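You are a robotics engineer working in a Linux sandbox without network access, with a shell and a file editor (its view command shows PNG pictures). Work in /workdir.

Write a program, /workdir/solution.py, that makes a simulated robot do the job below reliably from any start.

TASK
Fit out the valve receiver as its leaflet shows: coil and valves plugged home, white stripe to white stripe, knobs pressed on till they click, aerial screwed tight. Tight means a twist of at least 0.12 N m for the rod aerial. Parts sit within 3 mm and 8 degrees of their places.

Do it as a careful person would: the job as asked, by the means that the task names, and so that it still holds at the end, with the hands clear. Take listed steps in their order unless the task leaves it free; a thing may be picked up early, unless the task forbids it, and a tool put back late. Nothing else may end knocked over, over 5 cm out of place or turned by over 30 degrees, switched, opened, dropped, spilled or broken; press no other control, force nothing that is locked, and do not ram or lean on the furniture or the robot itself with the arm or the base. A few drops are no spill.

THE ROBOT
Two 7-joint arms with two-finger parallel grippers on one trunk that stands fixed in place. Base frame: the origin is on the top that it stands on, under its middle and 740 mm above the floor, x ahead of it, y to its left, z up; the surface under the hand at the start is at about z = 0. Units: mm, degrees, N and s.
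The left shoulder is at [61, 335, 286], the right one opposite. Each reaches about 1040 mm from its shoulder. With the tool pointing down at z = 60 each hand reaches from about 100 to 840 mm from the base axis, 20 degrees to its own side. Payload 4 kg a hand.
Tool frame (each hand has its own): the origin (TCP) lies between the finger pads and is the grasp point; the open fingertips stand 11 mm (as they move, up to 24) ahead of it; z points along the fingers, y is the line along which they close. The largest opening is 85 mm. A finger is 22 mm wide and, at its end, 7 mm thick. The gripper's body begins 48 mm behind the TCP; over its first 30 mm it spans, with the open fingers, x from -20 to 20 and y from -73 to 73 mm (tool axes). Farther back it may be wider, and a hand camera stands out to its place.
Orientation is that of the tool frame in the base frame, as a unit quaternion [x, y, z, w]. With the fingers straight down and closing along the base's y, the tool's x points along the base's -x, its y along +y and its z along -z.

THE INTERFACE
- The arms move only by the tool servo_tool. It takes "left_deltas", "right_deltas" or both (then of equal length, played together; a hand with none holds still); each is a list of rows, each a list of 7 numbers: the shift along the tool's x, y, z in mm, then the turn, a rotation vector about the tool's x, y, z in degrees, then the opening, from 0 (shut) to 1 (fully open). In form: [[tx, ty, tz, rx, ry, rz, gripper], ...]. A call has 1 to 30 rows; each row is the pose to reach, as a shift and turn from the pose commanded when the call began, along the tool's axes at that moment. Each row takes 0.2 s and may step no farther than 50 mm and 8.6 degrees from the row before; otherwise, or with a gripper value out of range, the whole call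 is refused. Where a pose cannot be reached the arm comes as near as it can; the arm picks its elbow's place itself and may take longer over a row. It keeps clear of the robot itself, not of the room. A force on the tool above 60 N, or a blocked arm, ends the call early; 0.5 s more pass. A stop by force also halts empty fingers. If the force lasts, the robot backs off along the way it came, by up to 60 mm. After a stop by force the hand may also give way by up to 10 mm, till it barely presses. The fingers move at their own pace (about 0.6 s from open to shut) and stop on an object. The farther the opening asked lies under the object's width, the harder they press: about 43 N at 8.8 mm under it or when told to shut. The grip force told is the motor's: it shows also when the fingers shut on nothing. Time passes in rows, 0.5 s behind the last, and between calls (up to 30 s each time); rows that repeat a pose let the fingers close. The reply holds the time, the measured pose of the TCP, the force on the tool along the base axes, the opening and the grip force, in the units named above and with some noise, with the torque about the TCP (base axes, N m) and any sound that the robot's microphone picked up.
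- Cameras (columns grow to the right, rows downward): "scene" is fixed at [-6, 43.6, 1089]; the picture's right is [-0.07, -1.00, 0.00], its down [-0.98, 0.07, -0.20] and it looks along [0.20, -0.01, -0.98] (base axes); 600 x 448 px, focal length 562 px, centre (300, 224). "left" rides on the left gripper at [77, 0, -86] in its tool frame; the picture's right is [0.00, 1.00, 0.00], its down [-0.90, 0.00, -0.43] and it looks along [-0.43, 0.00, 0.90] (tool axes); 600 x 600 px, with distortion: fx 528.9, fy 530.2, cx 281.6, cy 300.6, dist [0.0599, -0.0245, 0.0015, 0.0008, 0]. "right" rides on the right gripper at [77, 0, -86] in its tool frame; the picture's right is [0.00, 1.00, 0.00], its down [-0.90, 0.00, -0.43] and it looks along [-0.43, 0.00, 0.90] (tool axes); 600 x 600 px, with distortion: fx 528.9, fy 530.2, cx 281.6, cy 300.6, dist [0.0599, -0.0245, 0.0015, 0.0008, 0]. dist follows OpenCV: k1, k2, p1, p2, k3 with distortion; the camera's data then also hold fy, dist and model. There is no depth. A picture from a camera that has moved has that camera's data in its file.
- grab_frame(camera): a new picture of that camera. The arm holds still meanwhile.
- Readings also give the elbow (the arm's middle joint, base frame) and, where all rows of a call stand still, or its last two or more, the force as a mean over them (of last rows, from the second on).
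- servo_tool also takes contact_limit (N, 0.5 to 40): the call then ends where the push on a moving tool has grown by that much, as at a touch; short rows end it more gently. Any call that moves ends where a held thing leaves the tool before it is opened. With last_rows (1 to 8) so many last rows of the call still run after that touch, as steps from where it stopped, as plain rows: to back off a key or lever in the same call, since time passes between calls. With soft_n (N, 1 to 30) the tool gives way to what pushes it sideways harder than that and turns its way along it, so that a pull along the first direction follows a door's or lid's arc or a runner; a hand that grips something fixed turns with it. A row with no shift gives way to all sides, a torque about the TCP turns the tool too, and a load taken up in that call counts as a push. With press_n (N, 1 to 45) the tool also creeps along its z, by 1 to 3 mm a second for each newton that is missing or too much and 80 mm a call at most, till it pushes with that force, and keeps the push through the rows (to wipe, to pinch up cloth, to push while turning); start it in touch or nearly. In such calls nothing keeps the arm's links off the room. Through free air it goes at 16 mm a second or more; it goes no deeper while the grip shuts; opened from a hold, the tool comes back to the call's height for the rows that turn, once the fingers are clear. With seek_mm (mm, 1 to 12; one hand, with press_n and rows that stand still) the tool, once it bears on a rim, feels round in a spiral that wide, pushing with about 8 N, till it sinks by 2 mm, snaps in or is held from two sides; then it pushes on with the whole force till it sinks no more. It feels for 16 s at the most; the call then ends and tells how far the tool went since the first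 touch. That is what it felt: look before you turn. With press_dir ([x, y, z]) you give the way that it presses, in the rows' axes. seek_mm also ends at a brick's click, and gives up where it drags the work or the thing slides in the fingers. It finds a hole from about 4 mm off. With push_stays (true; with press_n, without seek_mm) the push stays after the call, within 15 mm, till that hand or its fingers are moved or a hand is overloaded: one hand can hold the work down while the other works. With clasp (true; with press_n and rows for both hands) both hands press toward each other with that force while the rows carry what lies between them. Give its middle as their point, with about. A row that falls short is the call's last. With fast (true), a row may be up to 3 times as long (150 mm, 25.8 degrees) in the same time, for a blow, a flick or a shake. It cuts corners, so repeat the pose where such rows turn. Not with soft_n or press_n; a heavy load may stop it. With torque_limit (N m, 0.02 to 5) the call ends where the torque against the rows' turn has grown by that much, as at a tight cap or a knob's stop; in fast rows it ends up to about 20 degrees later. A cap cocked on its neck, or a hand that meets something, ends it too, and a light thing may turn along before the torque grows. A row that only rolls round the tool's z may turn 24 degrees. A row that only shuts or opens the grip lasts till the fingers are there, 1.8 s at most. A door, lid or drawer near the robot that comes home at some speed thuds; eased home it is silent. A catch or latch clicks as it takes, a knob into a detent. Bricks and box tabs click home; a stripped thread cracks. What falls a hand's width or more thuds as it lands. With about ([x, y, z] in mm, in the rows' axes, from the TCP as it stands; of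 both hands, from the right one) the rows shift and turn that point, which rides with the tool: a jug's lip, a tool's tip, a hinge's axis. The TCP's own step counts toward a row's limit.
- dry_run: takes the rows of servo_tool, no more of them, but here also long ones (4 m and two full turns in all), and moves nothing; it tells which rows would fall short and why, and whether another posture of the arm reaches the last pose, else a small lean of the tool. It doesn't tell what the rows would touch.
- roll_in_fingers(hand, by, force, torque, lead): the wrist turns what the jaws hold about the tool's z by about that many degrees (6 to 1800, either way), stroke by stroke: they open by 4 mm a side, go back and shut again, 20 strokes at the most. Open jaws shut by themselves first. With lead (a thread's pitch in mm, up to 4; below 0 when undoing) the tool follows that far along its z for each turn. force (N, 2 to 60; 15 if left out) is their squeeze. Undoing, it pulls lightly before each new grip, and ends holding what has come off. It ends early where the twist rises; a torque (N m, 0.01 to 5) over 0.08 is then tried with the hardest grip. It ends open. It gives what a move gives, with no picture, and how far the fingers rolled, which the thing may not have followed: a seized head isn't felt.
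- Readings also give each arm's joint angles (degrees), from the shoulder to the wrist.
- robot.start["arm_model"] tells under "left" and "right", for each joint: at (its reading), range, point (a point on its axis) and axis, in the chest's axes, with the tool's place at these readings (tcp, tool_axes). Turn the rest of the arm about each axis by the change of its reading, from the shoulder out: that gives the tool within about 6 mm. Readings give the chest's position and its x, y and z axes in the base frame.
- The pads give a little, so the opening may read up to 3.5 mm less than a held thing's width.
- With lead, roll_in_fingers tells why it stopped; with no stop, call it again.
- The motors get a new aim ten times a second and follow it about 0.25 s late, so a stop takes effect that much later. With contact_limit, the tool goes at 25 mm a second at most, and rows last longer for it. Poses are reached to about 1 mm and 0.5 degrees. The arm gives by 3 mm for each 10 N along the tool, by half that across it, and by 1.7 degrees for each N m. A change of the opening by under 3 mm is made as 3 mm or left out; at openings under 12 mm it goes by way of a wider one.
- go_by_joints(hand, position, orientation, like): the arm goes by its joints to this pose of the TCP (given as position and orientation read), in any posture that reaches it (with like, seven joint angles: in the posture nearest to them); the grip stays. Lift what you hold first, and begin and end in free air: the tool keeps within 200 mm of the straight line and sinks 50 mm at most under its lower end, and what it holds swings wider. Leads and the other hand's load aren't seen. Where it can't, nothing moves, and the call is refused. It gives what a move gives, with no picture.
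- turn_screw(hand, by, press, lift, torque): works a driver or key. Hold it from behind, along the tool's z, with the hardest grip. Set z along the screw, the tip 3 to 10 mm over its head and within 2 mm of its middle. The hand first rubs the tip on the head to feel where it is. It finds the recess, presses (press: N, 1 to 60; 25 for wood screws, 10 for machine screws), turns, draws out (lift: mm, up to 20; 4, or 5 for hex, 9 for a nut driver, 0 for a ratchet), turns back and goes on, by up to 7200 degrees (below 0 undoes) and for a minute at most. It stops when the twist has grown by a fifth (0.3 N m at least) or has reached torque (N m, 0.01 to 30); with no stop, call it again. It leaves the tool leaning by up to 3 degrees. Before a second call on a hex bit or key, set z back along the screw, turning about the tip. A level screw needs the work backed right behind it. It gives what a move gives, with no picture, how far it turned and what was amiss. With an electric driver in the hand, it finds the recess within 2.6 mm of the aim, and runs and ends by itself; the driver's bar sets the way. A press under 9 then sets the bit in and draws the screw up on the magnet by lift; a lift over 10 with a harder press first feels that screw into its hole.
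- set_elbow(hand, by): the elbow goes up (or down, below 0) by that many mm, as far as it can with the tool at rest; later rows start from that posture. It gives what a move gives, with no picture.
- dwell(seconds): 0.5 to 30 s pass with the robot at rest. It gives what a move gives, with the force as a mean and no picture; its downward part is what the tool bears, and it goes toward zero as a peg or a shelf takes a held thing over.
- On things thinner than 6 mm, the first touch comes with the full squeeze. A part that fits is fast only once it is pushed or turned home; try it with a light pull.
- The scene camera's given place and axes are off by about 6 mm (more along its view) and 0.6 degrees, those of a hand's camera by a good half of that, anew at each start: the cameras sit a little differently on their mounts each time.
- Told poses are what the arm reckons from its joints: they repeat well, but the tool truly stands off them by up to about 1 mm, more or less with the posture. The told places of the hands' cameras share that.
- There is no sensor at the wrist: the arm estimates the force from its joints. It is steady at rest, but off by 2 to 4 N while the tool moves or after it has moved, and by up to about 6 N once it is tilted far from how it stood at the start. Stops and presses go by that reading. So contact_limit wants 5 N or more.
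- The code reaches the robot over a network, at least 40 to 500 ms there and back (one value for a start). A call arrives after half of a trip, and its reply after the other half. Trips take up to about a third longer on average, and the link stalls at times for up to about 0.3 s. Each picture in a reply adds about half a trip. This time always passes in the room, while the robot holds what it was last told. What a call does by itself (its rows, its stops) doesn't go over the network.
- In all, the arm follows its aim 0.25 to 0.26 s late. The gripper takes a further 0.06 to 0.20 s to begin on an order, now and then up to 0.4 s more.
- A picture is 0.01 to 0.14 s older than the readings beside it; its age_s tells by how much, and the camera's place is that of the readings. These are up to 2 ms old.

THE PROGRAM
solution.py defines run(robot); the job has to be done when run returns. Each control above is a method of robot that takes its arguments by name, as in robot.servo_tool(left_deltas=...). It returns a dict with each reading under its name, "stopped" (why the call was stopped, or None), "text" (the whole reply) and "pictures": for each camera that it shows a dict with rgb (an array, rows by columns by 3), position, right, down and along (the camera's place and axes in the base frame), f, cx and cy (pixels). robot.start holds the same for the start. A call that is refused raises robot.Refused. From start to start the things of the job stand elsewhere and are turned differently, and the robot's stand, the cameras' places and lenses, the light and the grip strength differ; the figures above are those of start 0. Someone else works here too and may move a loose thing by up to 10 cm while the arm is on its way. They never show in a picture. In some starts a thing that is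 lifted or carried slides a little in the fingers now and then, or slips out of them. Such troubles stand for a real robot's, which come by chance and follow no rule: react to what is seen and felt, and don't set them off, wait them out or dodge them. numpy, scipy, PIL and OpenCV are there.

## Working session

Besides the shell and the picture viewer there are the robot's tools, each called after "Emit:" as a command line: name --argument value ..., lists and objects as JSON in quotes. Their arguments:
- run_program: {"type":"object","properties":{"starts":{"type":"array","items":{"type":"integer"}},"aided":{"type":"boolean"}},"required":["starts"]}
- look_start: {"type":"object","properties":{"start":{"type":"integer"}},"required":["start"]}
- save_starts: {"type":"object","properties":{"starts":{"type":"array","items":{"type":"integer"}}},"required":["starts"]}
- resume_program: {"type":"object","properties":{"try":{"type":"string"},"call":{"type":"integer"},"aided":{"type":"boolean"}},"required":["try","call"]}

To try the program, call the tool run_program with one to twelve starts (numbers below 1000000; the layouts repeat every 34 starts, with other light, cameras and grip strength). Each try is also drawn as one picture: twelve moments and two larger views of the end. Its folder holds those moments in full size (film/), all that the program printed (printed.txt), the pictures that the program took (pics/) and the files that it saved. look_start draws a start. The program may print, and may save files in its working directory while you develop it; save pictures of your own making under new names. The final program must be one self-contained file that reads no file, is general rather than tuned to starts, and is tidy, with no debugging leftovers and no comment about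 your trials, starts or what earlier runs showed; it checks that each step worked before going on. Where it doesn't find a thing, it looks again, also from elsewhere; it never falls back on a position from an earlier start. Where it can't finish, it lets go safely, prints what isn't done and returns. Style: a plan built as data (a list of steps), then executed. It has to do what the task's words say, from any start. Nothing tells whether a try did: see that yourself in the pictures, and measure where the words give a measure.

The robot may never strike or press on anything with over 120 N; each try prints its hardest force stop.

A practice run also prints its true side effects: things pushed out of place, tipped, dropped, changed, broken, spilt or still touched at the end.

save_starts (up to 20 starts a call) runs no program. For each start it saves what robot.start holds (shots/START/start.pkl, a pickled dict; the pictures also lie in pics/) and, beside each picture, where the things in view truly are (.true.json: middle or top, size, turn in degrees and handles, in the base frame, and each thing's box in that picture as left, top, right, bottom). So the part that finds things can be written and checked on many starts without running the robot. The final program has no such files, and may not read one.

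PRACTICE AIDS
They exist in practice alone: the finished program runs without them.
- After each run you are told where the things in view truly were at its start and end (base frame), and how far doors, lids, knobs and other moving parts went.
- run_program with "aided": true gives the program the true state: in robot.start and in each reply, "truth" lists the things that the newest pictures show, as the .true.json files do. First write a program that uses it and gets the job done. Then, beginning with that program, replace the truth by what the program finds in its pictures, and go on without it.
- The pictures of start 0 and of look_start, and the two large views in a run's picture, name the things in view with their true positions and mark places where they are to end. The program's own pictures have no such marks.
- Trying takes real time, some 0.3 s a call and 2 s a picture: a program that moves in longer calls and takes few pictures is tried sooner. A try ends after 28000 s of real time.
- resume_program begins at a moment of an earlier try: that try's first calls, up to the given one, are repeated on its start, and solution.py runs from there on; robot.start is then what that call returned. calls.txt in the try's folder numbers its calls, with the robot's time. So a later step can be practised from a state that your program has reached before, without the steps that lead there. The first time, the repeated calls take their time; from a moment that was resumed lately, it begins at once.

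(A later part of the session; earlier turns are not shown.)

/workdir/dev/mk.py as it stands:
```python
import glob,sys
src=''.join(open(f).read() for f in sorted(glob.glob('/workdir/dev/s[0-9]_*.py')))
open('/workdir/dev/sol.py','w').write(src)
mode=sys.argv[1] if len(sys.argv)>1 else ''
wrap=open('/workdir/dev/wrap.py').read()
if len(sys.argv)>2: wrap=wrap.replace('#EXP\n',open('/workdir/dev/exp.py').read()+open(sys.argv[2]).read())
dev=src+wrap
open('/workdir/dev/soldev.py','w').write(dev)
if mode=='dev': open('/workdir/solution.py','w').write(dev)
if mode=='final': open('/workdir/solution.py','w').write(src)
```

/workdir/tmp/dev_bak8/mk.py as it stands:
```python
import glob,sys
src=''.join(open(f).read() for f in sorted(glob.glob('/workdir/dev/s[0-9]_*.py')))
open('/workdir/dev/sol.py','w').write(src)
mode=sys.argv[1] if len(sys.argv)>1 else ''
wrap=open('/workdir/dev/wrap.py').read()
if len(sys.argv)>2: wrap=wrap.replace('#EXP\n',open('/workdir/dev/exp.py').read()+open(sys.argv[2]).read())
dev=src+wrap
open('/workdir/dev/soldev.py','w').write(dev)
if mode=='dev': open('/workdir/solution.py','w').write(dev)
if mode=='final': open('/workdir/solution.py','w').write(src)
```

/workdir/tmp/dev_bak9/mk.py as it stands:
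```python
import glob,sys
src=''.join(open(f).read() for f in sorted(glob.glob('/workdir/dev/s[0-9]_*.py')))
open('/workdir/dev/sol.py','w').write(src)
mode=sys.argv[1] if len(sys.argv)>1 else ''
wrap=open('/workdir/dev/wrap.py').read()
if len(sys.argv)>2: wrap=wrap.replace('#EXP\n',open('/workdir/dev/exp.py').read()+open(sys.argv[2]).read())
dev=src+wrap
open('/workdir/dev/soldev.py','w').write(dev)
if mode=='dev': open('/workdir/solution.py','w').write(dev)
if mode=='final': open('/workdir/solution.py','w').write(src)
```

```bash
cd /workdir && cat tmp/t74.py; ls tmp/tb; cat tmp/t73.py; cat tmp/x38.py; cat dev/exp.py
```

```text
from t70 import *
C=[('c102','clear',(265,-21,55),(8,45,-89)),('g102','green',(287,-22,48),(8,45,-89)),('s108','silver',(188,-101,47),(-34,-2,-94)),('r107','red',(343,-62,48),(42,-4,-90)),('c109','clear',(400,34,53),(61,8,-79)),('g109','gold',(348,-145,47),(6,-50,-87))]
for name,p,c,a in C:
    S,V=load(name); p=P[p]; S.loose.pop(p,None); W=S.clear_of_others(p,V); T=m.frame(c,a,m.UP)@m.shift(z=-p.middle)
    for _ in range(3): s,T=m.judge(p,T,W)
    F=[gaussian_filter(m.evened(m.edge_field(v.tones)),2) for v in W]; c=m.apply(T,p.middle*m.UP)
    print(name,f'TRUE judge {s:.2f} colour {m.colour_match(p,T,W):.2f} like {m.likeness(p,np.r_[c,T[:3,2]][None],W,F)[0]:.2f}',c.round(),T[:3,2],S.could_rest(p,T),[round(m.angle_between(v.pose[:3,3]-c,-T[:3,2])) for v in W if v.sees(c[None])[1][0]])
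    for g in m.search_any_tilt(p,W,4):
        c=m.apply(g,p.middle*m.UP); s,T=m.judge(p,m.judge(p,g,W)[1],W); print(f'   {m.likeness(p,np.r_[c,g[:3,2]][None],W,F)[0]:.2f}',c.round(),g[:3,2],f'-> {s:.2f}',m.apply(T,p.middle*m.UP).round(),T[:3,2],S.could_rest(p,T))
034_start84_l.pkl
038_start102_o.pkl
038_start103_o.pkl
038_start104_o.pkl
038_start105_o.pkl
038_start106_o.pkl
038_start107_o.pkl
038_start108_o.pkl
038_start109_l.pkl
038_start109_o.pkl
038_start110_o.pkl
038_start111_o.pkl
038_start112_o.pkl
038_start113_o.pkl
040_start108_l.pkl
c102.pkl
c109.pkl
g102.pkl
g109.pkl
r107.pkl
s108.pkl
"""build a view set straight from a run's record: run name calls(comma) seated(comma)"""
import sys; sys.path.insert(0,'/workdir/dev')
from rp import *
import re
m=module('/workdir/dev/sol.py')
def build(d,name,ns,seated):
    R=Replay('/workdir/runs/'+d); r=pickle.load(open(R.d+'/rec.pkl','rb')); J=m.Job(R); V=[]
    casts=[np.float32([*map(float,l.split()[-2:]),0]) for l in open(R.d+'/log.txt') if 'colour_cast' in l]
    for h,mt,c in zip(J.hands,r['mounts'],casts): h.mount,h.cast=mt,c
    k=0
    for i,(n,a,q) in enumerate(R.calls):
        if isinstance(q,str): continue
        if i+1 in ns: R.n,R.k=i,k; V.append(getattr(J,a['camera']).look())
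        elif 'left_position' in q:
            for h in J.hands: h.read(q)
        k+=len(q['pictures'])
    pickle.dump(dict(scene=(*r['scene'],[p.name for p in m.PARTS if p.name.split()[0] in seated]),
      views=[{k:(x.astype(np.uint8) if k=='rgb' else x.astype(np.float16) if k=='tones' else x) for k,x in v.__dict__.items() if k not in('solids','walls')} for v in V]),open(f'/workdir/tmp/tb/{name}.pkl','wb'))
def survey(d,t0,n):
    L=[l.split() for l in open(f'/workdir/runs/{d}/log.txt') if ' pic ' in l]
    return [int(l[1][1:]) for l in L if float(l[0])>t0][:n]
if __name__=='__main__':
    build('040_start102','c102',survey('040_start102',959,12),['green','silver'])
    build('040_start102','g102',survey('040_start102',172,4),[])
    build('040_start108','s108',survey('040_start108',151,12),[])
    build('040_start107','r107',survey('040_start107',154,4),[])
    build('040_start109','c109',survey('040_start109',258,4),[])
    build('040_start109','g109',survey('040_start109',693,4),['clear'])
_L = {102: [(x_lean, COIL, 1, 62), (P, COIL), (x_lean, SILVER, 0, 60), (P, SILVER), (x_lean, CLEAR, 1, 60), (P, CLEAR)],
      107: [(x_lean, RED, 1, 65), (P, RED), (x_lean, CLEAR, 0, 55), (P, CLEAR), (x_lean, AERIAL, 0, 55), (Job.screw_on, AERIAL)],
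      108: [(x_lean, SILVER, 1, 70), (P, SILVER), (x_lean, GOLD, 0, 62), (P, GOLD), (x_top, AERIAL, 0, -60), (Job.screw_on, AERIAL)],
      109: [(x_lean, CLEAR, 1, 52), (P, CLEAR), (x_lean, GOLD, 1, 60), (P, GOLD), (x_lean, COIL, 0, 68), (P, COIL)],
      110: [(x_top, RED, 30, 10), (P, RED), (x_top, SILVER, 100, 0), (P, SILVER), (x_top, ORANGE_KNOB, -100, -20), (P, ORANGE_KNOB)],
      112: [(x_top, CLEAR, -60, -50), (P, CLEAR), (x_top, COIL, -30, 20), (P, COIL), (x_top, CREAM_KNOB, 0, 15), (P, CREAM_KNOB)]}
_plan(*_L.get(_S, []), (Job.clear_hands,))
import os as _os, re as _re
_m = _re.search(r'start(\d+)', _os.getcwd()); _S = int(_m[1]) if _m else globals().get('_FORCE_S', -1)
def x_creep(job, part):
    hand = job.fetch(part)
    for _ in range(2):
        job.inspect(hand); hand.other.park(); hand.park()
def x_flip(job, part):
    global right_way_round
    hand = job.fetch(part); keep = right_way_round
    right_way_round = lambda part, place, views: place
    try:
        hand.hold = part.turned_over(hand.hold); job.hand_over(hand); hand.withdraw(0); job.put_down(hand.other)
    finally: right_way_round = keep
    del job.scene.loose[part]
def x_drop(job, part, where=None):
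    while job.holder(part) is None: job.pick_up(part)
    hand = job.holder(part)
    if where is not None:
        hand.other.park(); p = where(job.scene); hand.travel(hand.raised(pose(np.r_[p[:2], 100] - apply(hand.pose, (0, 0, 0)) * (1, 1, 1)) @ hand.pose, p[2]))
    hand.release(30); hand.withdraw(0); job.left.robot.dwell(seconds=2)
def _plan(*steps): PLAN[5:] = [('x', *s) for s in steps]
P = Job.push_home
def x_lean(job, part, head_down, tilt):
    while job.holder(part) is None: job.pick_up(part)
    hand = job.holder(part); S = job.scene; hand.other.park(); C = []
    job.check_hold(hand, [hand.look()])
    walls = [((x, s * 77, PANEL), (0, s, 0)) for x in range(-130, 131, 20) for s in (1, -1)] + [((s * 166, y, PANEL), (s, 0, 0)) for y in (-40, 0, 40) for s in (1, -1)]
    for p, n in walls:
        p = apply(S.cabinet, p); n = S.cabinet[:3, :3] @ n; c, s = math.cos(math.radians(tilt)), math.sin(math.radians(tilt))
        a, mm = -n * c + UP * s, n * s + UP * c
        for roll in range(0, 360, 20):
            T = frame(p + mm * (17 if part.kind == 'valve' else 4), -a if head_down else a, mm) @ turn(z=roll)
            T = pose(a * (12 - placed(part.balls, T)[:, 2].min()) / s) @ T; tool = T @ inverse(hand.hold)
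            if clearance(placed(part.balls, T), S.obstacles()[:0] + moved(BOARD_SOLIDS[1:], S.board) + S.part_solids(part)) < 5: continue
            g = clearance(placed(hand_balls(round(hand.width + 20)), [tool, tool @ shift(z=-50)]), hand.surroundings(), 12).min()
            if g > 4 and hand.arm.reaches(tool): C.append((angle_between(tool[:3, 2], -UP) / 10 - g + 20 * (S.floor()[1].distance(np.r_[(p + 60 * n)[:2], 5]) > 0), tool))
    for _, tool in sorted(C, key=lambda c: c[0])[:60]:
        if hand.posture([hand.raised(tool), tool], hand.beyond_own_arm()) is not None:
            hand.travel(hand.raised(tool), [tool]); hand.settle(shift(z=30) @ tool); hand.touch_down(tool, 3.0, 6.0); break
    else: print('x: no leaning place'); return
    print('x: leaned', part.name, apply(hand.pose @ hand.hold, part.middle * UP), (hand.pose @ hand.hold)[:3, 2] * 100)
    hand.release(20); hand.slide(hand.aim @ shift(z=-60)); hand.withdraw(0)
def x_top(job, part, x=0, y=0): x_drop(job, part, lambda S: np.r_[apply(S.cabinet, (x, y, 0))[:2], 105])
```

```bash
cd /workdir && python dev/mk.py && cat tmp/t70.py && cat tmp/ed.py && cd tmp && time python t74.py
```

```text
import sys,time; sys.path.insert(0,'/workdir/dev')
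from rp import *
from scipy.ndimage import gaussian_filter
m=module('/workdir/dev/sol.py'); m.gaussian_filter=gaussian_filter
np.set_printoptions(suppress=True,precision=2,linewidth=200)
P={p.name.split()[0]:p for p in m.PARTS}; PN={p.name:p for p in m.PARTS}
def load(name):
    r=pickle.load(open(f'/workdir/tmp/tb/{name}.pkl','rb')); S=m.Scene()
    S.board,S.leaflet,S.cabinet,lo,se=r['scene']; S.loose={PN[k]:T for k,T in lo.items()}; S.seated=[PN[k] for k in se]
    V=[]
    for d in r['views']:
        v=m.View.__new__(m.View); v.__dict__.update(d); v.rgb=v.rgb.astype(np.float32); v.tones=v.tones.astype(np.float32); v.solids=[]; v.walls=[]; V.append(v)
    return S,V
def show(S,V,p,n=5):
    S.loose.pop(p,None); W=S.clear_of_others(p,V); t=time.time(); G=m.search_any_tilt(p,W,n); print(p.name,len(V),'views',f'{time.time()-t:.1f}s')
    for g,q in G:
        s,T=m.judge(p,m.judge(p,g,W)[1],W); print(f'   {q:.3f}',m.apply(g,p.middle*m.UP).round(),g[:3,2],f'-> {s:.2f}',m.apply(T,p.middle*m.UP).round(),T[:3,2],S.could_rest(p,T))
if __name__=='__main__':
    exec(open('/workdir/tmp/tum.py').read(),m.__dict__)
    for name,p in (('038_start109_l','clear'),('034_start84_l','rod')):
        S,V=load(name)
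        for W in (V[:4],V[4:8],V[8:],V): show(S,W,P[p],4)
import glob
def sub(old, new, count=1):
    hits = [f for f in sorted(glob.glob('/workdir/dev/s[0-9]_*.py')) + ['/workdir/dev/wrap.py'] if old in open(f).read()]
    assert len(hits) == 1, (hits, old[:80])
    s = open(hits[0]).read(); assert s.count(old) == count, (s.count(old), old[:80])
    open(hits[0], 'w').write(s.replace(old, new))
def func(name, new, indent='    '):
    """replace a whole def"""
    import re
    pat = re.compile(rf'^{indent}def {name}\(.*?(?=^\n*{indent}(?:def |@|# )|^\n*[^\s]|\Z)', re.S | re.M)
    hits = [f for f in sorted(glob.glob('/workdir/dev/s[0-9]_*.py')) if pat.search(open(f).read())]
    assert len(hits) == 1, (hits, name)
    s = open(hits[0]).read(); assert len(pat.findall(s)) == 1, name
    m = pat.search(s); open(hits[0], 'w').write(s[:m.start()] + (new.strip('\n') + '\n' if new else '') + s[m.end():])
c102 TRUE judge 0.34 colour 0.50 like 0.25 [265. -21.  56.] [ 0.08  0.49 -0.87] True [41, 22, 43]
   0.38 [332. 165.  21.] [-0.99 -0.07  0.07] -> 0.11 [329. 165.  25.] [-1.  -0.1  0. ] True
   0.37 [347. 165.  20.] [-0.99 -0.11  0.12] -> 0.12 [346. 164.  22.] [-0.99 -0.06  0.15] True
   0.36 [314. 165.  22.] [-1.   -0.04 -0.03] -> 0.12 [312. 165.  25.] [-0.99 -0.1  -0.01] True
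   0.36 [296. 164.  21.] [-0.99 -0.07 -0.11] -> 0.11 [292. 165.  25.] [-1.   -0.1   0.01] True
g102 TRUE judge 0.31 colour 0.31 like 0.23 [287. -21.  51.] [ 0.05  0.48 -0.88] True [11, 38]
   0.40 [292.  -6.  35.] [-0.05 -0.35  0.93] -> 0.22 [291.  -7.  30.] [-0.01 -0.3   0.95] True
   0.33 [292. -13.  55.] [-0.07  0.31 -0.95] -> 0.21 [293. -18.  52.] [-0.13  0.35 -0.93] True
   0.33 [288. -16.  19.] [ 0.02  0.33 -0.94] -> 0.24 [286. -16.  28.] [-0.01  0.23 -0.97] True
   0.26 [293.  -7.  75.] [0.25 0.78 0.57] -> 0.16 [290. -14.  80.] [0.22 0.92 0.32] False
s108 TRUE judge 0.26 colour 0.18 like 0.29 [190. -99.  49.] [-0.28  0.05 -0.96] True [10, 12, 20]
   0.45 [294. 107.  77.] [-1.   -0.06  0.04] -> 0.24 [300. 109.  71.] [-0.97 -0.13  0.18] False
   0.45 [270. 106.  77.] [0.99 0.16 0.04] -> 0.21 [269. 106.  80.] [ 0.98  0.18 -0.04] True
   0.38 [ 353. -138.   87.] [ 0.03 -1.    0.06] -> 0.16 [ 353. -141.   85.] [ 0.01 -1.    0.06] False
   0.38 [351. -71.  88.] [-0.05  0.98 -0.19] -> 0.16 [350. -71.  83.] [-0.09  0.97 -0.22] False
r107 TRUE judge 0.46 colour 0.46 like 0.35 [341. -61.  49.] [ 0.5  -0.04 -0.87] True [35, 31]
   0.54 [347. -62.  39.] [ 0.37  0.   -0.93] -> 0.32 [351. -62.  31.] [ 0.45 -0.02 -0.9 ] True
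   0.37 [343. -64.  56.] [ 0.34  0.05 -0.94] -> 0.31 [345. -64.  51.] [ 0.32  0.09 -0.94] True
   0.35 [347. -66.  19.] [0.27 0.31 0.91] -> 0.22 [345. -69.  14.] [0.3  0.36 0.88] True
   0.32 [346. -51.  85.] [ 0.18 -0.18 -0.97] -> 0.17 [347. -52.  76.] [ 0.16 -0.19 -0.97] False
c109 TRUE judge 0.45 colour 0.66 like 0.18 [399.  32.  52.] [ 0.66  0.11 -0.75] True [35]
   0.35 [ 399. -274.   24.] [-1.   -0.07 -0.06] -> 0.22 [ 395. -274.   21.] [-0.99 -0.1  -0.03] True
   0.31 [ 399. -280.   40.] [-0.9  -0.22  0.38] -> 0.17 [ 396. -280.   36.] [-0.9  -0.27  0.33] True
   0.30 [499. -78.  86.] [-0.43  0.45  0.78] -> 0.09 [498. -74.  78.] [-0.42  0.51  0.75] False
   0.29 [ 410. -275.    6.] [-0.88  0.    0.47] -> 0.20 [ 409. -275.   12.] [-0.87 -0.04  0.48] True
g109 TRUE judge 0.27 colour 0.25 like 0.28 [ 348. -143.   45.] [ 0.05 -0.53 -0.85] True [39, 9]
   0.37 [ 350. -145.    6.] [ 0.03 -0.43 -0.9 ] -> 0.24 [ 351. -149.    3.] [ 0.03 -0.45 -0.89] True
   0.36 [ 350. -144.   24.] [ 0.03 -0.34 -0.94] -> 0.25 [ 349. -147.   23.] [ 0.05 -0.34 -0.94] True
   0.32 [ 349. -149.   50.] [ 0.05 -0.53 -0.85] -> 0.28 [ 348. -143.   46.] [ 0.05 -0.53 -0.85] True
   0.30 [ 351. -154.   80.] [ 0.15 -0.43 -0.89] -> 0.17 [ 349. -153.   78.] [ 0.05 -0.44 -0.9 ] False
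real	0m30.768s
user	0m37.315s
sys	0m1.421s
```

```bash
cd /workdir && cat dev/s1_core.py dev/s2_shapes.py dev/s3_things.py
```

```text
import collections
import contextlib
import copy
import dataclasses
import functools
import itertools
import math
from dataclasses import dataclass

import cv2
import numpy as np
from scipy.ndimage import gaussian_filter
from scipy.optimize import least_squares
from scipy.spatial.transform import Rotation


# ---------------------------------------------------------------------------------------------
# Poses (4 x 4 matrices, mm and degrees)
# ---------------------------------------------------------------------------------------------

UP = np.array([0.0, 0.0, 1.0])


def unit(v):
    v = np.asarray(v, float)
    return v / np.maximum(np.linalg.norm(v, axis=-1, keepdims=True), 1e-9)


def pose(place=(0, 0, 0), rotation=np.eye(3)):
    result = np.eye(4)
    result[:3, :3], result[:3, 3] = rotation, place
    return result


def frame(place, z, x):
    """The pose at a place with the given z axis, its x axis as near to x as can be."""
    z = unit(z)
    x = unit(np.asarray(x, float) - z * np.dot(x, z))
    return pose(place, np.column_stack([x, np.cross(z, x), z]))


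def shift(x=0.0, y=0.0, z=0.0):
    return pose((x, y, z))


def turn(x=0.0, y=0.0, z=0.0):
    return pose(rotation=cv2.Rodrigues(np.radians([float(x), float(y), float(z)]))[0])


def nudge(six):
    return shift(*six[:3]) @ turn(*six[3:6])


def inverse(t):
    return pose(-t[:3, :3].T @ t[:3, 3], t[:3, :3].T)


def apply(t, points):
    return np.asarray(points, float) @ t[:3, :3].T + t[:3, 3]


def rotation_vector(t):
    return np.degrees(cv2.Rodrigues(np.ascontiguousarray(t[:3, :3]))[0].ravel())


def six_of(t):
    """The shift and the turn that make up a pose."""
    return np.r_[t[:3, 3], rotation_vector(t)]


def apart(a, b):
    """Distance and angle between two poses."""
    step = inverse(a) @ b
    return np.linalg.norm(step[:3, 3]), np.linalg.norm(rotation_vector(step))


def angle_between(a, b):
    return math.degrees(math.acos(np.clip(np.dot(unit(a), unit(b)), -1, 1)))


def heading(degrees):
    return np.array([math.cos(math.radians(degrees)), math.sin(math.radians(degrees)), 0.0])


def wrap(degrees):
    return (degrees + 180.0) % 360.0 - 180.0


def pointing_down(place, yaw=0.0):
    return frame(place, -UP, heading(yaw))


def between(a, b, share):
    """The pose at a share of the straight way from a to b."""
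    return a @ nudge(share * six_of(inverse(a) @ b))


# ---------------------------------------------------------------------------------------------
# Solids: what may be touched, and what hides other things from a camera
# ---------------------------------------------------------------------------------------------

SIGNS = np.array(list(itertools.product((-1.0, 1.0), repeat=3)))


class Solid:
    """A box with rounded edges; a rod is such a box with no thickness of its own."""

    def __init__(self, place, half, radius=0.0):
        self.pose, self.half, self.radius = place, np.asarray(half, float), radius

    def moved(self, t):
        return Solid(t @ self.pose, self.half, self.radius)

    def distance(self, points):
        beyond = np.abs((points - self.pose[:3, 3]) @ self.pose[:3, :3]) - self.half
        return np.linalg.norm(np.maximum(beyond, 0), axis=-1) + np.minimum(beyond.max(-1), 0) - self.radius

    def hides(self, points):
        """Which of the points lie behind the box, seen from the origin."""
        eye, ways = inverse(self.pose)[:3, 3], points @ self.pose[:3, :3] + 1e-9
        enter, leave = ((side * np.sign(ways) * (self.half + self.radius) - eye) / ways for side in (-1, 1))
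        return np.maximum(enter.max(-1), 0) < np.minimum(leave.min(-1), 1)

    def grid(self, gap):
        """Points on the faces of the box, before its edges are rounded."""
        steps = [np.linspace(-h, h, math.ceil(2 * h / gap) + 1) for h in self.half]
        points = np.array(list(itertools.product(*steps)))
        return apply(self.pose, points[(np.abs(points) >= self.half - 1e-6).any(1)])


def box(low, high, radius=0.0):
    low, high = np.asarray(low, float), np.asarray(high, float)
    return Solid(pose((low + high) / 2), np.maximum(np.abs(high - low) / 2 - radius, 0), radius)


def rod(a, b, radius, wide=0.0):
    """A rod from a to b; with wide, a slab that reaches so much farther along x."""
    a, b = np.asarray(a, float), np.asarray(b, float)
    across = (1, 0, 0) if abs(unit(b - a)[0]) < 0.9 else (0, 1, 0)
    return Solid(frame((a + b) / 2, b - a, across), (wide, 0, np.linalg.norm(b - a) / 2), radius)


def moved(solids, t):
    return [solid.moved(t) for solid in solids]


def balls(solids):
    """Rows of x, y, z and radius that stand in for the solids when these move."""
    grids = [solid.grid(max(solid.radius, 7.0)) for solid in solids]
    return np.vstack([np.c_[grid, np.full(len(grid), solid.radius)] for grid, solid in zip(grids, solids)])


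def placed(rows, poses):
    """The balls at one pose, or at each of a stack of poses."""
    poses = np.asarray(poses)
    points = rows[:, :3] @ np.swapaxes(poses[..., :3, :3], -1, -2) + poses[..., None, :3, 3]
    return np.concatenate([points, np.broadcast_to(rows[:, 3:], (*points.shape[:-1], 1))], -1)


def clearance(rows, solids, enough=60.0):
    """The least gap between a set of balls (or each of a stack of sets) and the solids."""
    points = rows[..., :3].reshape(-1, 3)
    low, high = points.min(0), points.max(0)
    reach = np.linalg.norm(high - low) / 2 + rows[..., 3].max() + enough
    gap = np.full(rows.shape[:-2], enough)
    for solid in solids:
        if solid.distance((low + high) / 2) < reach:
            gap = np.minimum(gap, (solid.distance(rows[..., :3]) - rows[..., 3]).min(-1))
    return gap


# ---------------------------------------------------------------------------------------------
# The robot's shape and kinematics
# ---------------------------------------------------------------------------------------------

FULL_OPENING = 85.0
WRIST = 310.0
CAMERA = frame((77, 0, -86), (-0.43, 0, 0.903), (0, 1, 0))
MAST = [rod((0, 0, 0), (0, 0, 30), 50), box((-115, -28, 78), (75, 28, 104), 4), rod((0, 0, 100), (-260, 0, 1000), 17)]


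def fingertip(opening):
    """How far the fingertips stand ahead of the TCP."""
    return math.sqrt(57.0 ** 2 - (opening / 2 - 6.3) ** 2) - 33.0


def finger_solids(opening):
    tip, gap, solids = fingertip(opening), opening / 2, []
    for side in (-1, 1):
        knee = (0, side * (gap + 25), tip - 53)
        solids += [box((-11, side * gap, tip - 38), (11, side * (gap + 7.5), tip), 1),
                   box((-8, side * (gap + 7), tip - 38), (8, side * (gap + 13), tip - 7), 3),
                   rod((0, side * (gap + 7), tip - 38), knee, 7, wide=6),
                   rod(knee, (0, side * (56 + gap / 5), -77), 8, wide=6)]
    return solids


PALM = [box((-20, -42, -90), (20, 42, -48), 16), rod((0, 0, -122), (0, 0, -150), 41),
        box((-21, -21, -26), (21, 21, 2), 12).moved(CAMERA), box((-55, -25, -124), (-20, 25, -84), 14),
        box((30, -48, -172), (82, 48, -136), 16)]


@functools.lru_cache(maxsize=None)
def hand_balls(opening):
    return balls(finger_solids(opening) + PALM)


class Arm:
    """Forward and inverse kinematics of one arm, from the model that the robot tells."""

    def __init__(self, model, chest):
        self.at, self.limits = np.array(model["at"]), np.array(model["range"])
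        self.points, self.axes = np.array(model["point"]) + chest, unit(model["axis"])
        self.tool = frame(np.array(model["tcp"]) + chest, model["tool_axes"][2], model["tool_axes"][0])
        self.shoulder = np.r_[self.points[0, :2], self.points[1, 2]]
        self.roll_sense = np.sign(self.axes[6] @ self.tool[:3, 2])  # how the last joint turns the tool about its z

    def forward(self, joints):
        """The tool's pose, and a point on each joint's axis with that axis."""
        rotation, offset, points, axes = np.eye(3), np.zeros(3), [], []
        for point, axis, angle in zip(self.points, self.axes, np.radians(joints - self.at)):
            points.append(rotation @ point + offset)
            axes.append(rotation @ axis)
            rotation = rotation @ cv2.Rodrigues(axis * angle)[0]
            offset = points[-1] - rotation @ point
        return pose(offset, rotation) @ self.tool, np.array(points), np.array(axes)

    def follow(self, goal, joints, swivels=True):
        """The joint angles for the goal that lie next to the given ones, or None."""
        joints = np.array(joints, float)
        for _ in range(30 if self.reaches(goal) else 0):
            tool, points, axes = self.forward(joints)
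            error = np.r_[(goal - tool)[:3, 3] / 300, np.radians(rotation_vector(goal @ inverse(tool)))]
            if np.abs(error).max() < 2e-4:
                return joints
            jacobian = np.hstack([np.cross(axes, tool[:3, 3] - points) / 300, axes]).T * (1, 1, swivels, 1, 1, 1, 1)
            step = jacobian.T @ np.linalg.solve(jacobian @ jacobian.T + 1e-4 * np.eye(6), error)
            joints += np.degrees(step * min(1.0, 0.5 / np.abs(step).max()))
        return None

    def allows(self, joints, spare=2.0):
        return joints is not None and bool(((joints > self.limits[:, 0] + spare)
                                            & (joints < self.limits[:, 1] - spare)).all())

    def outward(self, place):
        """The heading from the shoulder to a place."""
        return math.degrees(math.atan2(place[1] - self.shoulder[1], place[0] - self.shoulder[0]))

    def reaches(self, goals):
        """Whether the wrist would be neither too near to the shoulder nor too far from it."""
        span = np.linalg.norm(goals[..., :3, 3] - WRIST * goals[..., :3, 2] - self.shoulder, axis=-1)
        return (span > 255) & (span < 710)

    def posture(self, goal, swivel=0.0):
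        """Joint angles for the goal with the elbow up, or None."""
        joints = np.array([self.outward(apply(goal, (0, 0, -WRIST))) * self.axes[0, 2], 15, swivel, 105, 0, 55, 0])
        joints[6] = self.roll_sense * rotation_vector(inverse(self.forward(joints)[0]) @ goal)[2]
        joints = self.follow(goal, joints, swivels=False)
        if joints is None:
            return None
        if abs(wrap(joints[4])) > 110:
            joints[4:] = joints[4] + 180, -joints[5], joints[6] + 180
        return wrap(joints) if self.allows(wrap(joints)) else None

    def base(self):
        """The column and the shoulder, with the berth that the robot's own guard gives them."""
        return [rod(self.shoulder * (1, 1, 0), self.shoulder, 60), rod(self.shoulder - UP, self.shoulder + UP, 72)]

    def links(self, joints, berth=0.0):
        tool, points, _ = self.forward(joints)
        return [rod(self.shoulder, points[3], 50 + berth), rod(points[3], points[5], 46 + berth),
                rod(points[5], apply(tool, (0, 0, -150)), 40 + berth)]


# ---------------------------------------------------------------------------------------------
# The things of the job
# ---------------------------------------------------------------------------------------------

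# Middle and spread of log(red / green), log(green / blue) and log(brightness / surroundings).
COLOURS = {
    "green": ((-0.60, 0.45, -0.35), (0.28, 0.28, 0.8)),
    "red": ((0.90, 0.10, 0.0), (0.30, 0.18, 0.9)),
    "gold": ((0.28, 1.05, -0.1), (0.14, 0.33, 0.9)),
    "orange": ((0.56, 0.60, 0.05), (0.17, 0.30, 0.7)),
    "cream": ((0.05, 0.16, 0.58), (0.09, 0.11, 0.30)),
    "silver": ((0.03, 0.07, 0.3), (0.10, 0.11, 0.50)),
    "glass": ((0.00, 0.13, -0.3), (0.11, 0.14, 0.50)),
    "black": ((0.04, 0.05, -0.75), (0.13, 0.15, 0.45)),
    "brown": ((0.40, 0.21, -0.42), (0.17, 0.13, 0.45)),
    "panel": ((0.04, 0.00, -0.3), (0.11, 0.11, 0.45)),
    "tan": ((0.30, 0.33, 0.6), (0.11, 0.14, 0.50)),
    "wood": ((0.17, 0.35, 0.4), (0.09, 0.11, 0.35)),
    "beige": ((0.09, 0.18, 0.0), (0.09, 0.12, 0.50)),
    "paper": ((0.03, 0.04, 0.5), (0.09, 0.10, 0.45)),
}
BURNT_OUT = (0.04, 0.10, 0.3)  # what shows pure white is taken to be pale, and by so much brighter still


def rectangle(x, y, half_x, half_y):
    return np.array([x, y]) + np.array([(-1, -1), (1, -1), (1, 1), (-1, 1)]) * (half_x, half_y)


def circle(x, y, radius, corners=24):
    return np.array([x, y]) + radius * np.array([heading(360 * k / corners)[:2] for k in range(corners)])


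def dotted(a, b, gap):
    """Points along a straight edge, and the edge's direction at each."""
    a, b = np.asarray(a, float), np.asarray(b, float)
    count = max(1, round(np.linalg.norm(b - a) / gap))
    return a + (np.arange(count)[:, None] + 0.5) / count * (b - a), np.tile(unit(b - a), (count, 1))


def joined(pieces):
    return tuple(np.vstack(column) for column in zip(*pieces))


class Drawing:
    """A thing known by level outlines (corners, height, gap between samples) and by its colours from above."""

    middle, bands = 0.0, ()

    def __init__(self, outlines, patches):
        self.patches = patches
        self.lines = joined(dotted((*a, z), (*b, z), gap) for corners, z, gap in outlines
                            for a, b in zip(corners, np.roll(corners, -1, 0)))

    def edges(self, eye):
        return self.lines


# The board's frame lies on the table under its middle, x away from the robot.
BOARD_TOP, RACK_TOP = 9.0, 25.0
RACKS = [rectangle(0, y, 110, 24) for y in (-245, 245)]
RACK_HOLES = [(75, 245), (0, 245), (-75, 245), (75, -245), (-5, -245)]
AERIAL_PEG = (-80, -245)
BOARD = Drawing(
    [(rectangle(0, 0, 170, 380), BOARD_TOP, 6)] + [(rack, RACK_TOP, 3) for rack in RACKS]
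    + [(circle(*hole, 11, 16), RACK_TOP, 3) for hole in RACK_HOLES],
    [("wood", 1.0, RACKS, []),
     ("beige", 1.0, [rectangle(0, 0, 170, 380)], [rectangle(0, 0, 140, 350)]),
     ("beige", -1.0, [rectangle(0, 0, 200, 410)], [rectangle(0, 0, 170, 380)])])
TABLE = [box((-300, -1500, -100), (1200, 1500, 0))]
BOARD_SOLIDS = [box((-170, -380, -60), (170, 380, BOARD_TOP))] + [
    box((*rack[0], 0), (*rack[2], RACK_TOP)) for rack in RACKS]
BEHIND_BOARD = box((165, -130, -10), (260, 130, 20))

# The walls' frame lies in their corner, which is at least and at most so far from the board's middle.
WALLS = [box((-1300, 0, -100), (300, 300, 1500)), box((0, -2000, -100), (300, 300, 1500))]
CORNER = np.array([(385, 580, 0), (450, 650, 0)])

# The leaflet's frame lies on the table in the middle of its lower edge; it leans back along x.
LEAFLET_PATCHES = [("paper", 1.0, [rectangle(5, 0, 5, 210)], []),
                   ("paper", -1.0, [rectangle(-8, 0, 5, 210)], []),
                   ("paper", -0.5, [rectangle(5, side * 232, 5, 16) for side in (-1, 1)], [])]
LEAFLET_SOLIDS = [box((0, -214, 0), (8, 214, 335)).moved(shift(-2) @ turn(y=35))]

# The cabinet's frame lies level with the tops of the sockets, x along their row and y to the back.
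CABINET_TOP, PANEL = 89.0, -14.5
OVER_FEET = np.c_[rectangle(0, 0, 150, 60), np.zeros(4)]
SOCKETS = [(x, 33.0) for x in (-124.0, -62.0, 0.0, 62.0, 124.0)]
PINS = [(-6, -6, 2.0), (6, -6, 2.0), (-6, 6, 1.55), (6, 6, 1.55)]
SHAFTS, STUD = [(-100.0, -37.0), (30.0, -37.0)], (124.0, -41.0)
CABINET = Drawing(
    [(rectangle(*socket, 18, 18), 0, 2) for socket in SOCKETS]
    + [(rectangle(x, y - 14, 2, 4), 0, 1) for x, y in SOCKETS]
    + [(circle(x + dx, y + dy, r + 0.2, 12), 0, 1) for x, y in SOCKETS for dx, dy, r in PINS]
    + [(rectangle(radius, 0, 2, 0.5) @ turn(z=angle)[:2, :2].T + shaft, PANEL, 3)
       for shaft, radius in zip(SHAFTS, (18.5, 27.5)) for angle in range(-45, 226, 15)]
    + [(circle(*STUD, 11), -9, 1.5), (rectangle(0, -1, 158.6, 69), -16, 4)],
    [("panel", 1.0, [rectangle(0, 0, 156, 66)], [rectangle(*socket, 22, 22) for socket in SOCKETS]),
     ("panel", -1.0, [rectangle(0, 0, 190, 100)], [rectangle(0, 0, 164, 74)]),
     ("panel", -0.5, [rectangle(*socket, 16, 16) for socket in SOCKETS] + [circle(*STUD, 10)], []),
     ("tan", 0.5, [rectangle(*socket, 16, 16) for socket in SOCKETS], [])])
CABINET_SOLIDS = ([box((-166, -77, -90), (166, 76, PANEL), 1)]
                  + [box((x - 18, y - 18, PANEL), (x + 18, y + 18, 0)) for x, y in SOCKETS]
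                  + [rod((*post, PANEL), (*post, -3), 4) for post in SHAFTS + [STUD]])


@dataclass(frozen=True, eq=False)
class Part:
    """A part to be fitted: a solid of revolution about z, its foot at 0 and its white stripe towards -y."""

    name: str
    kind: str
    profile: tuple  # height, radius and whether the corner there shows as a line
    bands: tuple  # from, to and colour
    seat: tuple  # where its foot ends up, in the cabinet's frame
    crown: float  # how far down the fingertips reach when it is held from above
    waist: float  # the height at which it is held from the side and leaves its crown free
    keyed: bool = False

    @property
    def length(self):
        return self.profile[-1][0]

    @property
    def middle(self):
        return self.length / 2

    def turned_over(self, place):
        return place @ shift(z=self.length) @ turn(x=180)

    def radius(self, heights):
        heights_known, radii, _ = np.array(self.profile, float).T
        return np.interp(heights, heights_known + 1e-6 * np.arange(len(radii)), radii, left=0, right=0)

    def width(self, low, high):
        return 2 * self.radius(np.linspace(low, high, 40)).max()

    def solids(self):
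        cuts = np.linspace(0, self.length, math.ceil(self.length / 26) + 1)
        solids = [box((-9, -9, -12), (9, 9, 4), 4)] if self.kind == "valve" else []
        for low, high in zip(cuts, cuts[1:]):
            radius = self.width(low + 0.1, high - 0.1) / 2
            solids.append(box((-radius, -radius, low - 2 * (low > 0)), (radius, radius, high), min(radius, 10)))
        return solids

    def balls(self):
        """Points on the part's surface."""
        heights = np.linspace(0.01, self.length - 0.01, 12)
        rings = [np.c_[circle(0, 0, self.radius(z), 12), np.full(12, z), np.zeros(12)] for z in heights]
        return np.vstack(rings + ([[(x, y, -10, r) for x, y, r in PINS]] if self.kind == "valve" else []))

    def patches(self, upright):
        """Its colours from above, as it stands on its foot or lies along x."""
        def shape(low, high, grown):
            if upright:
                return circle(0, 0, self.width(low, high) / 2 + grown)
            heights = np.linspace(low + 0.1, high - 0.1, 16)
            side = np.c_[np.linspace(low - grown, high + grown, 16) - self.middle, self.radius(heights) + grown]
            return np.vstack([side, side[::-1] * (1, -1)])

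        bands = self.bands[-1:] if upright else self.bands[:2]
        return ([(colour, 1 / len(bands), [shape(low, high, -2)], []) for low, high, colour in bands]
                + [(bands[0][2], -0.5, [shape(*bands[0][:2], 12)], [shape(*bands[0][:2], 4)]),
                   ("edge", 1.0, [shape(0, self.length, 0)], [])])

    def edges(self, eye):
        """Points and directions of the outline and the creases that show from the eye."""
        heights, radii, creased = np.array(self.profile, float).T
        far, towards = math.hypot(*eye[:2]), math.degrees(math.atan2(eye[1], eye[0]))
        outwards, upwards = (unit(np.c_[np.diff(heights), np.diff(radii)]) * (1, -1)).T
        pieces = []
        for k, (z, r) in enumerate(zip(heights[:-1], radii[:-1])):
            grazing = (r - upwards[k] * (eye[2] - z) / outwards[k]) / far if outwards[k] > 0.2 else 2
            if abs(grazing) < 1:
                for side in (-1, 1):
                    out = heading(towards + side * math.degrees(math.acos(grazing)))
                    pieces.append(dotted(r * out + z * UP, radii[k + 1] * out + heights[k + 1] * UP, 2))
            if k and r > 0:
                out = np.c_[circle(0, 0, 1, round(3 * r)), np.zeros(round(3 * r))]
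                below, above = (outwards[j] * (out @ eye - r) + upwards[j] * (eye[2] - z) > 0 for j in (k - 1, k))
                out = out[below | above if creased[k] else below != above]
                pieces.append((r * out + z * UP, np.cross(UP, out)))
        if self.keyed:
            for (x, y, r), side in itertools.product(PINS, (-1, 1)):
                at = (x, y, 0) + side * r * unit(np.cross(UP, eye - (x, y, 0)))
                pieces.append(dotted(at - 8 * UP, at - UP, 1.5))
            if -eye[1] > 0.45 * far + 15:
                pieces += [dotted((x, -15, 4), (x, -15, 21), 1) for x in (-2, 2)]
        points, directions = joined(pieces)
        rays = points[:, None] + unit(eye - points)[:, None] * np.geomspace(1.5, 70, 12)[:, None]
        free = (np.hypot(rays[..., 0], rays[..., 1]) >= self.radius(rays[..., 2]) - 0.25).all(1)
        return points[free], directions[free]


def valve(name, socket, body, bands, crown):
    foot = ((0, 0, 0), (0, 13.8, 1), (0.8, 14.5, 0), (23.5, 14.5, 1))
    return Part(name, "valve", foot + body, bands, (*SOCKETS[socket], 0), crown, 11)


def knob(name, shaft, radius, top, colour):
    profile = ((0, 0, 0), (0, radius, 1), (16, radius, 1), (20, top, 1), (20, 0, 0))
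    return Part(name, "knob", profile, ((0, 20, colour),), (*SHAFTS[shaft], -12), 3, 10)


TUBE = ((27, 15, 0), (70, 15, 0), (80, 10, 0), (84, 0, 0))
COIL = valve("green coil", 0, ((23.5, 15.2, 0), (28, 15.2, 1), (28.1, 16, 0), (61.4, 16, 0), (61.5, 15.2, 1),
                               (69, 15.2, 0), (69, 18, 1), (73, 18, 1), (73, 0, 0)),
             ((0, 28, "brown"), (28, 61.5, "green"), (61.5, 73, "brown")), 27)
RED = valve("red valve", 1, TUBE, ((0, 24, "black"), (24, 80, "red")), 36)
GOLD = valve("gold valve", 2, TUBE, ((0, 24, "black"), (24, 80, "gold")), 36)
SILVER = valve("silver valve", 3, ((38, 17.5, 0), (54, 18, 0), (64, 15.5, 0), (74, 11, 0), (88, 11, 0), (92, 8, 0),
                                   (94, 0, 0)), ((0, 24, "black"), (24, 90, "silver")), 31)
CLEAR = valve("clear valve", 4, ((72, 21, 0), (94, 15, 0), (102, 0, 0)), ((0, 24, "brown"), (24, 96, "glass")), 58)
CREAM_KNOB = knob("cream knob", 0, 14, 12, "cream")
ORANGE_KNOB = knob("orange knob", 1, 23, 19, "orange")
AERIAL = Part("rod aerial", "aerial",
              ((0, 0, 0), (0, 11.7, 0), (16, 11.7, 1), (22, 2.7, 1), (116, 2.7, 0), (119, 4.9, 0), (122, 4.9, 0),
               (125, 1.5, 0), (125, 0, 0)), ((0, 21, "gold"),), (*STUD, -9), 76, 45)
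PARTS = [COIL, RED, GOLD, SILVER, CLEAR, CREAM_KNOB, ORANGE_KNOB, AERIAL]
```

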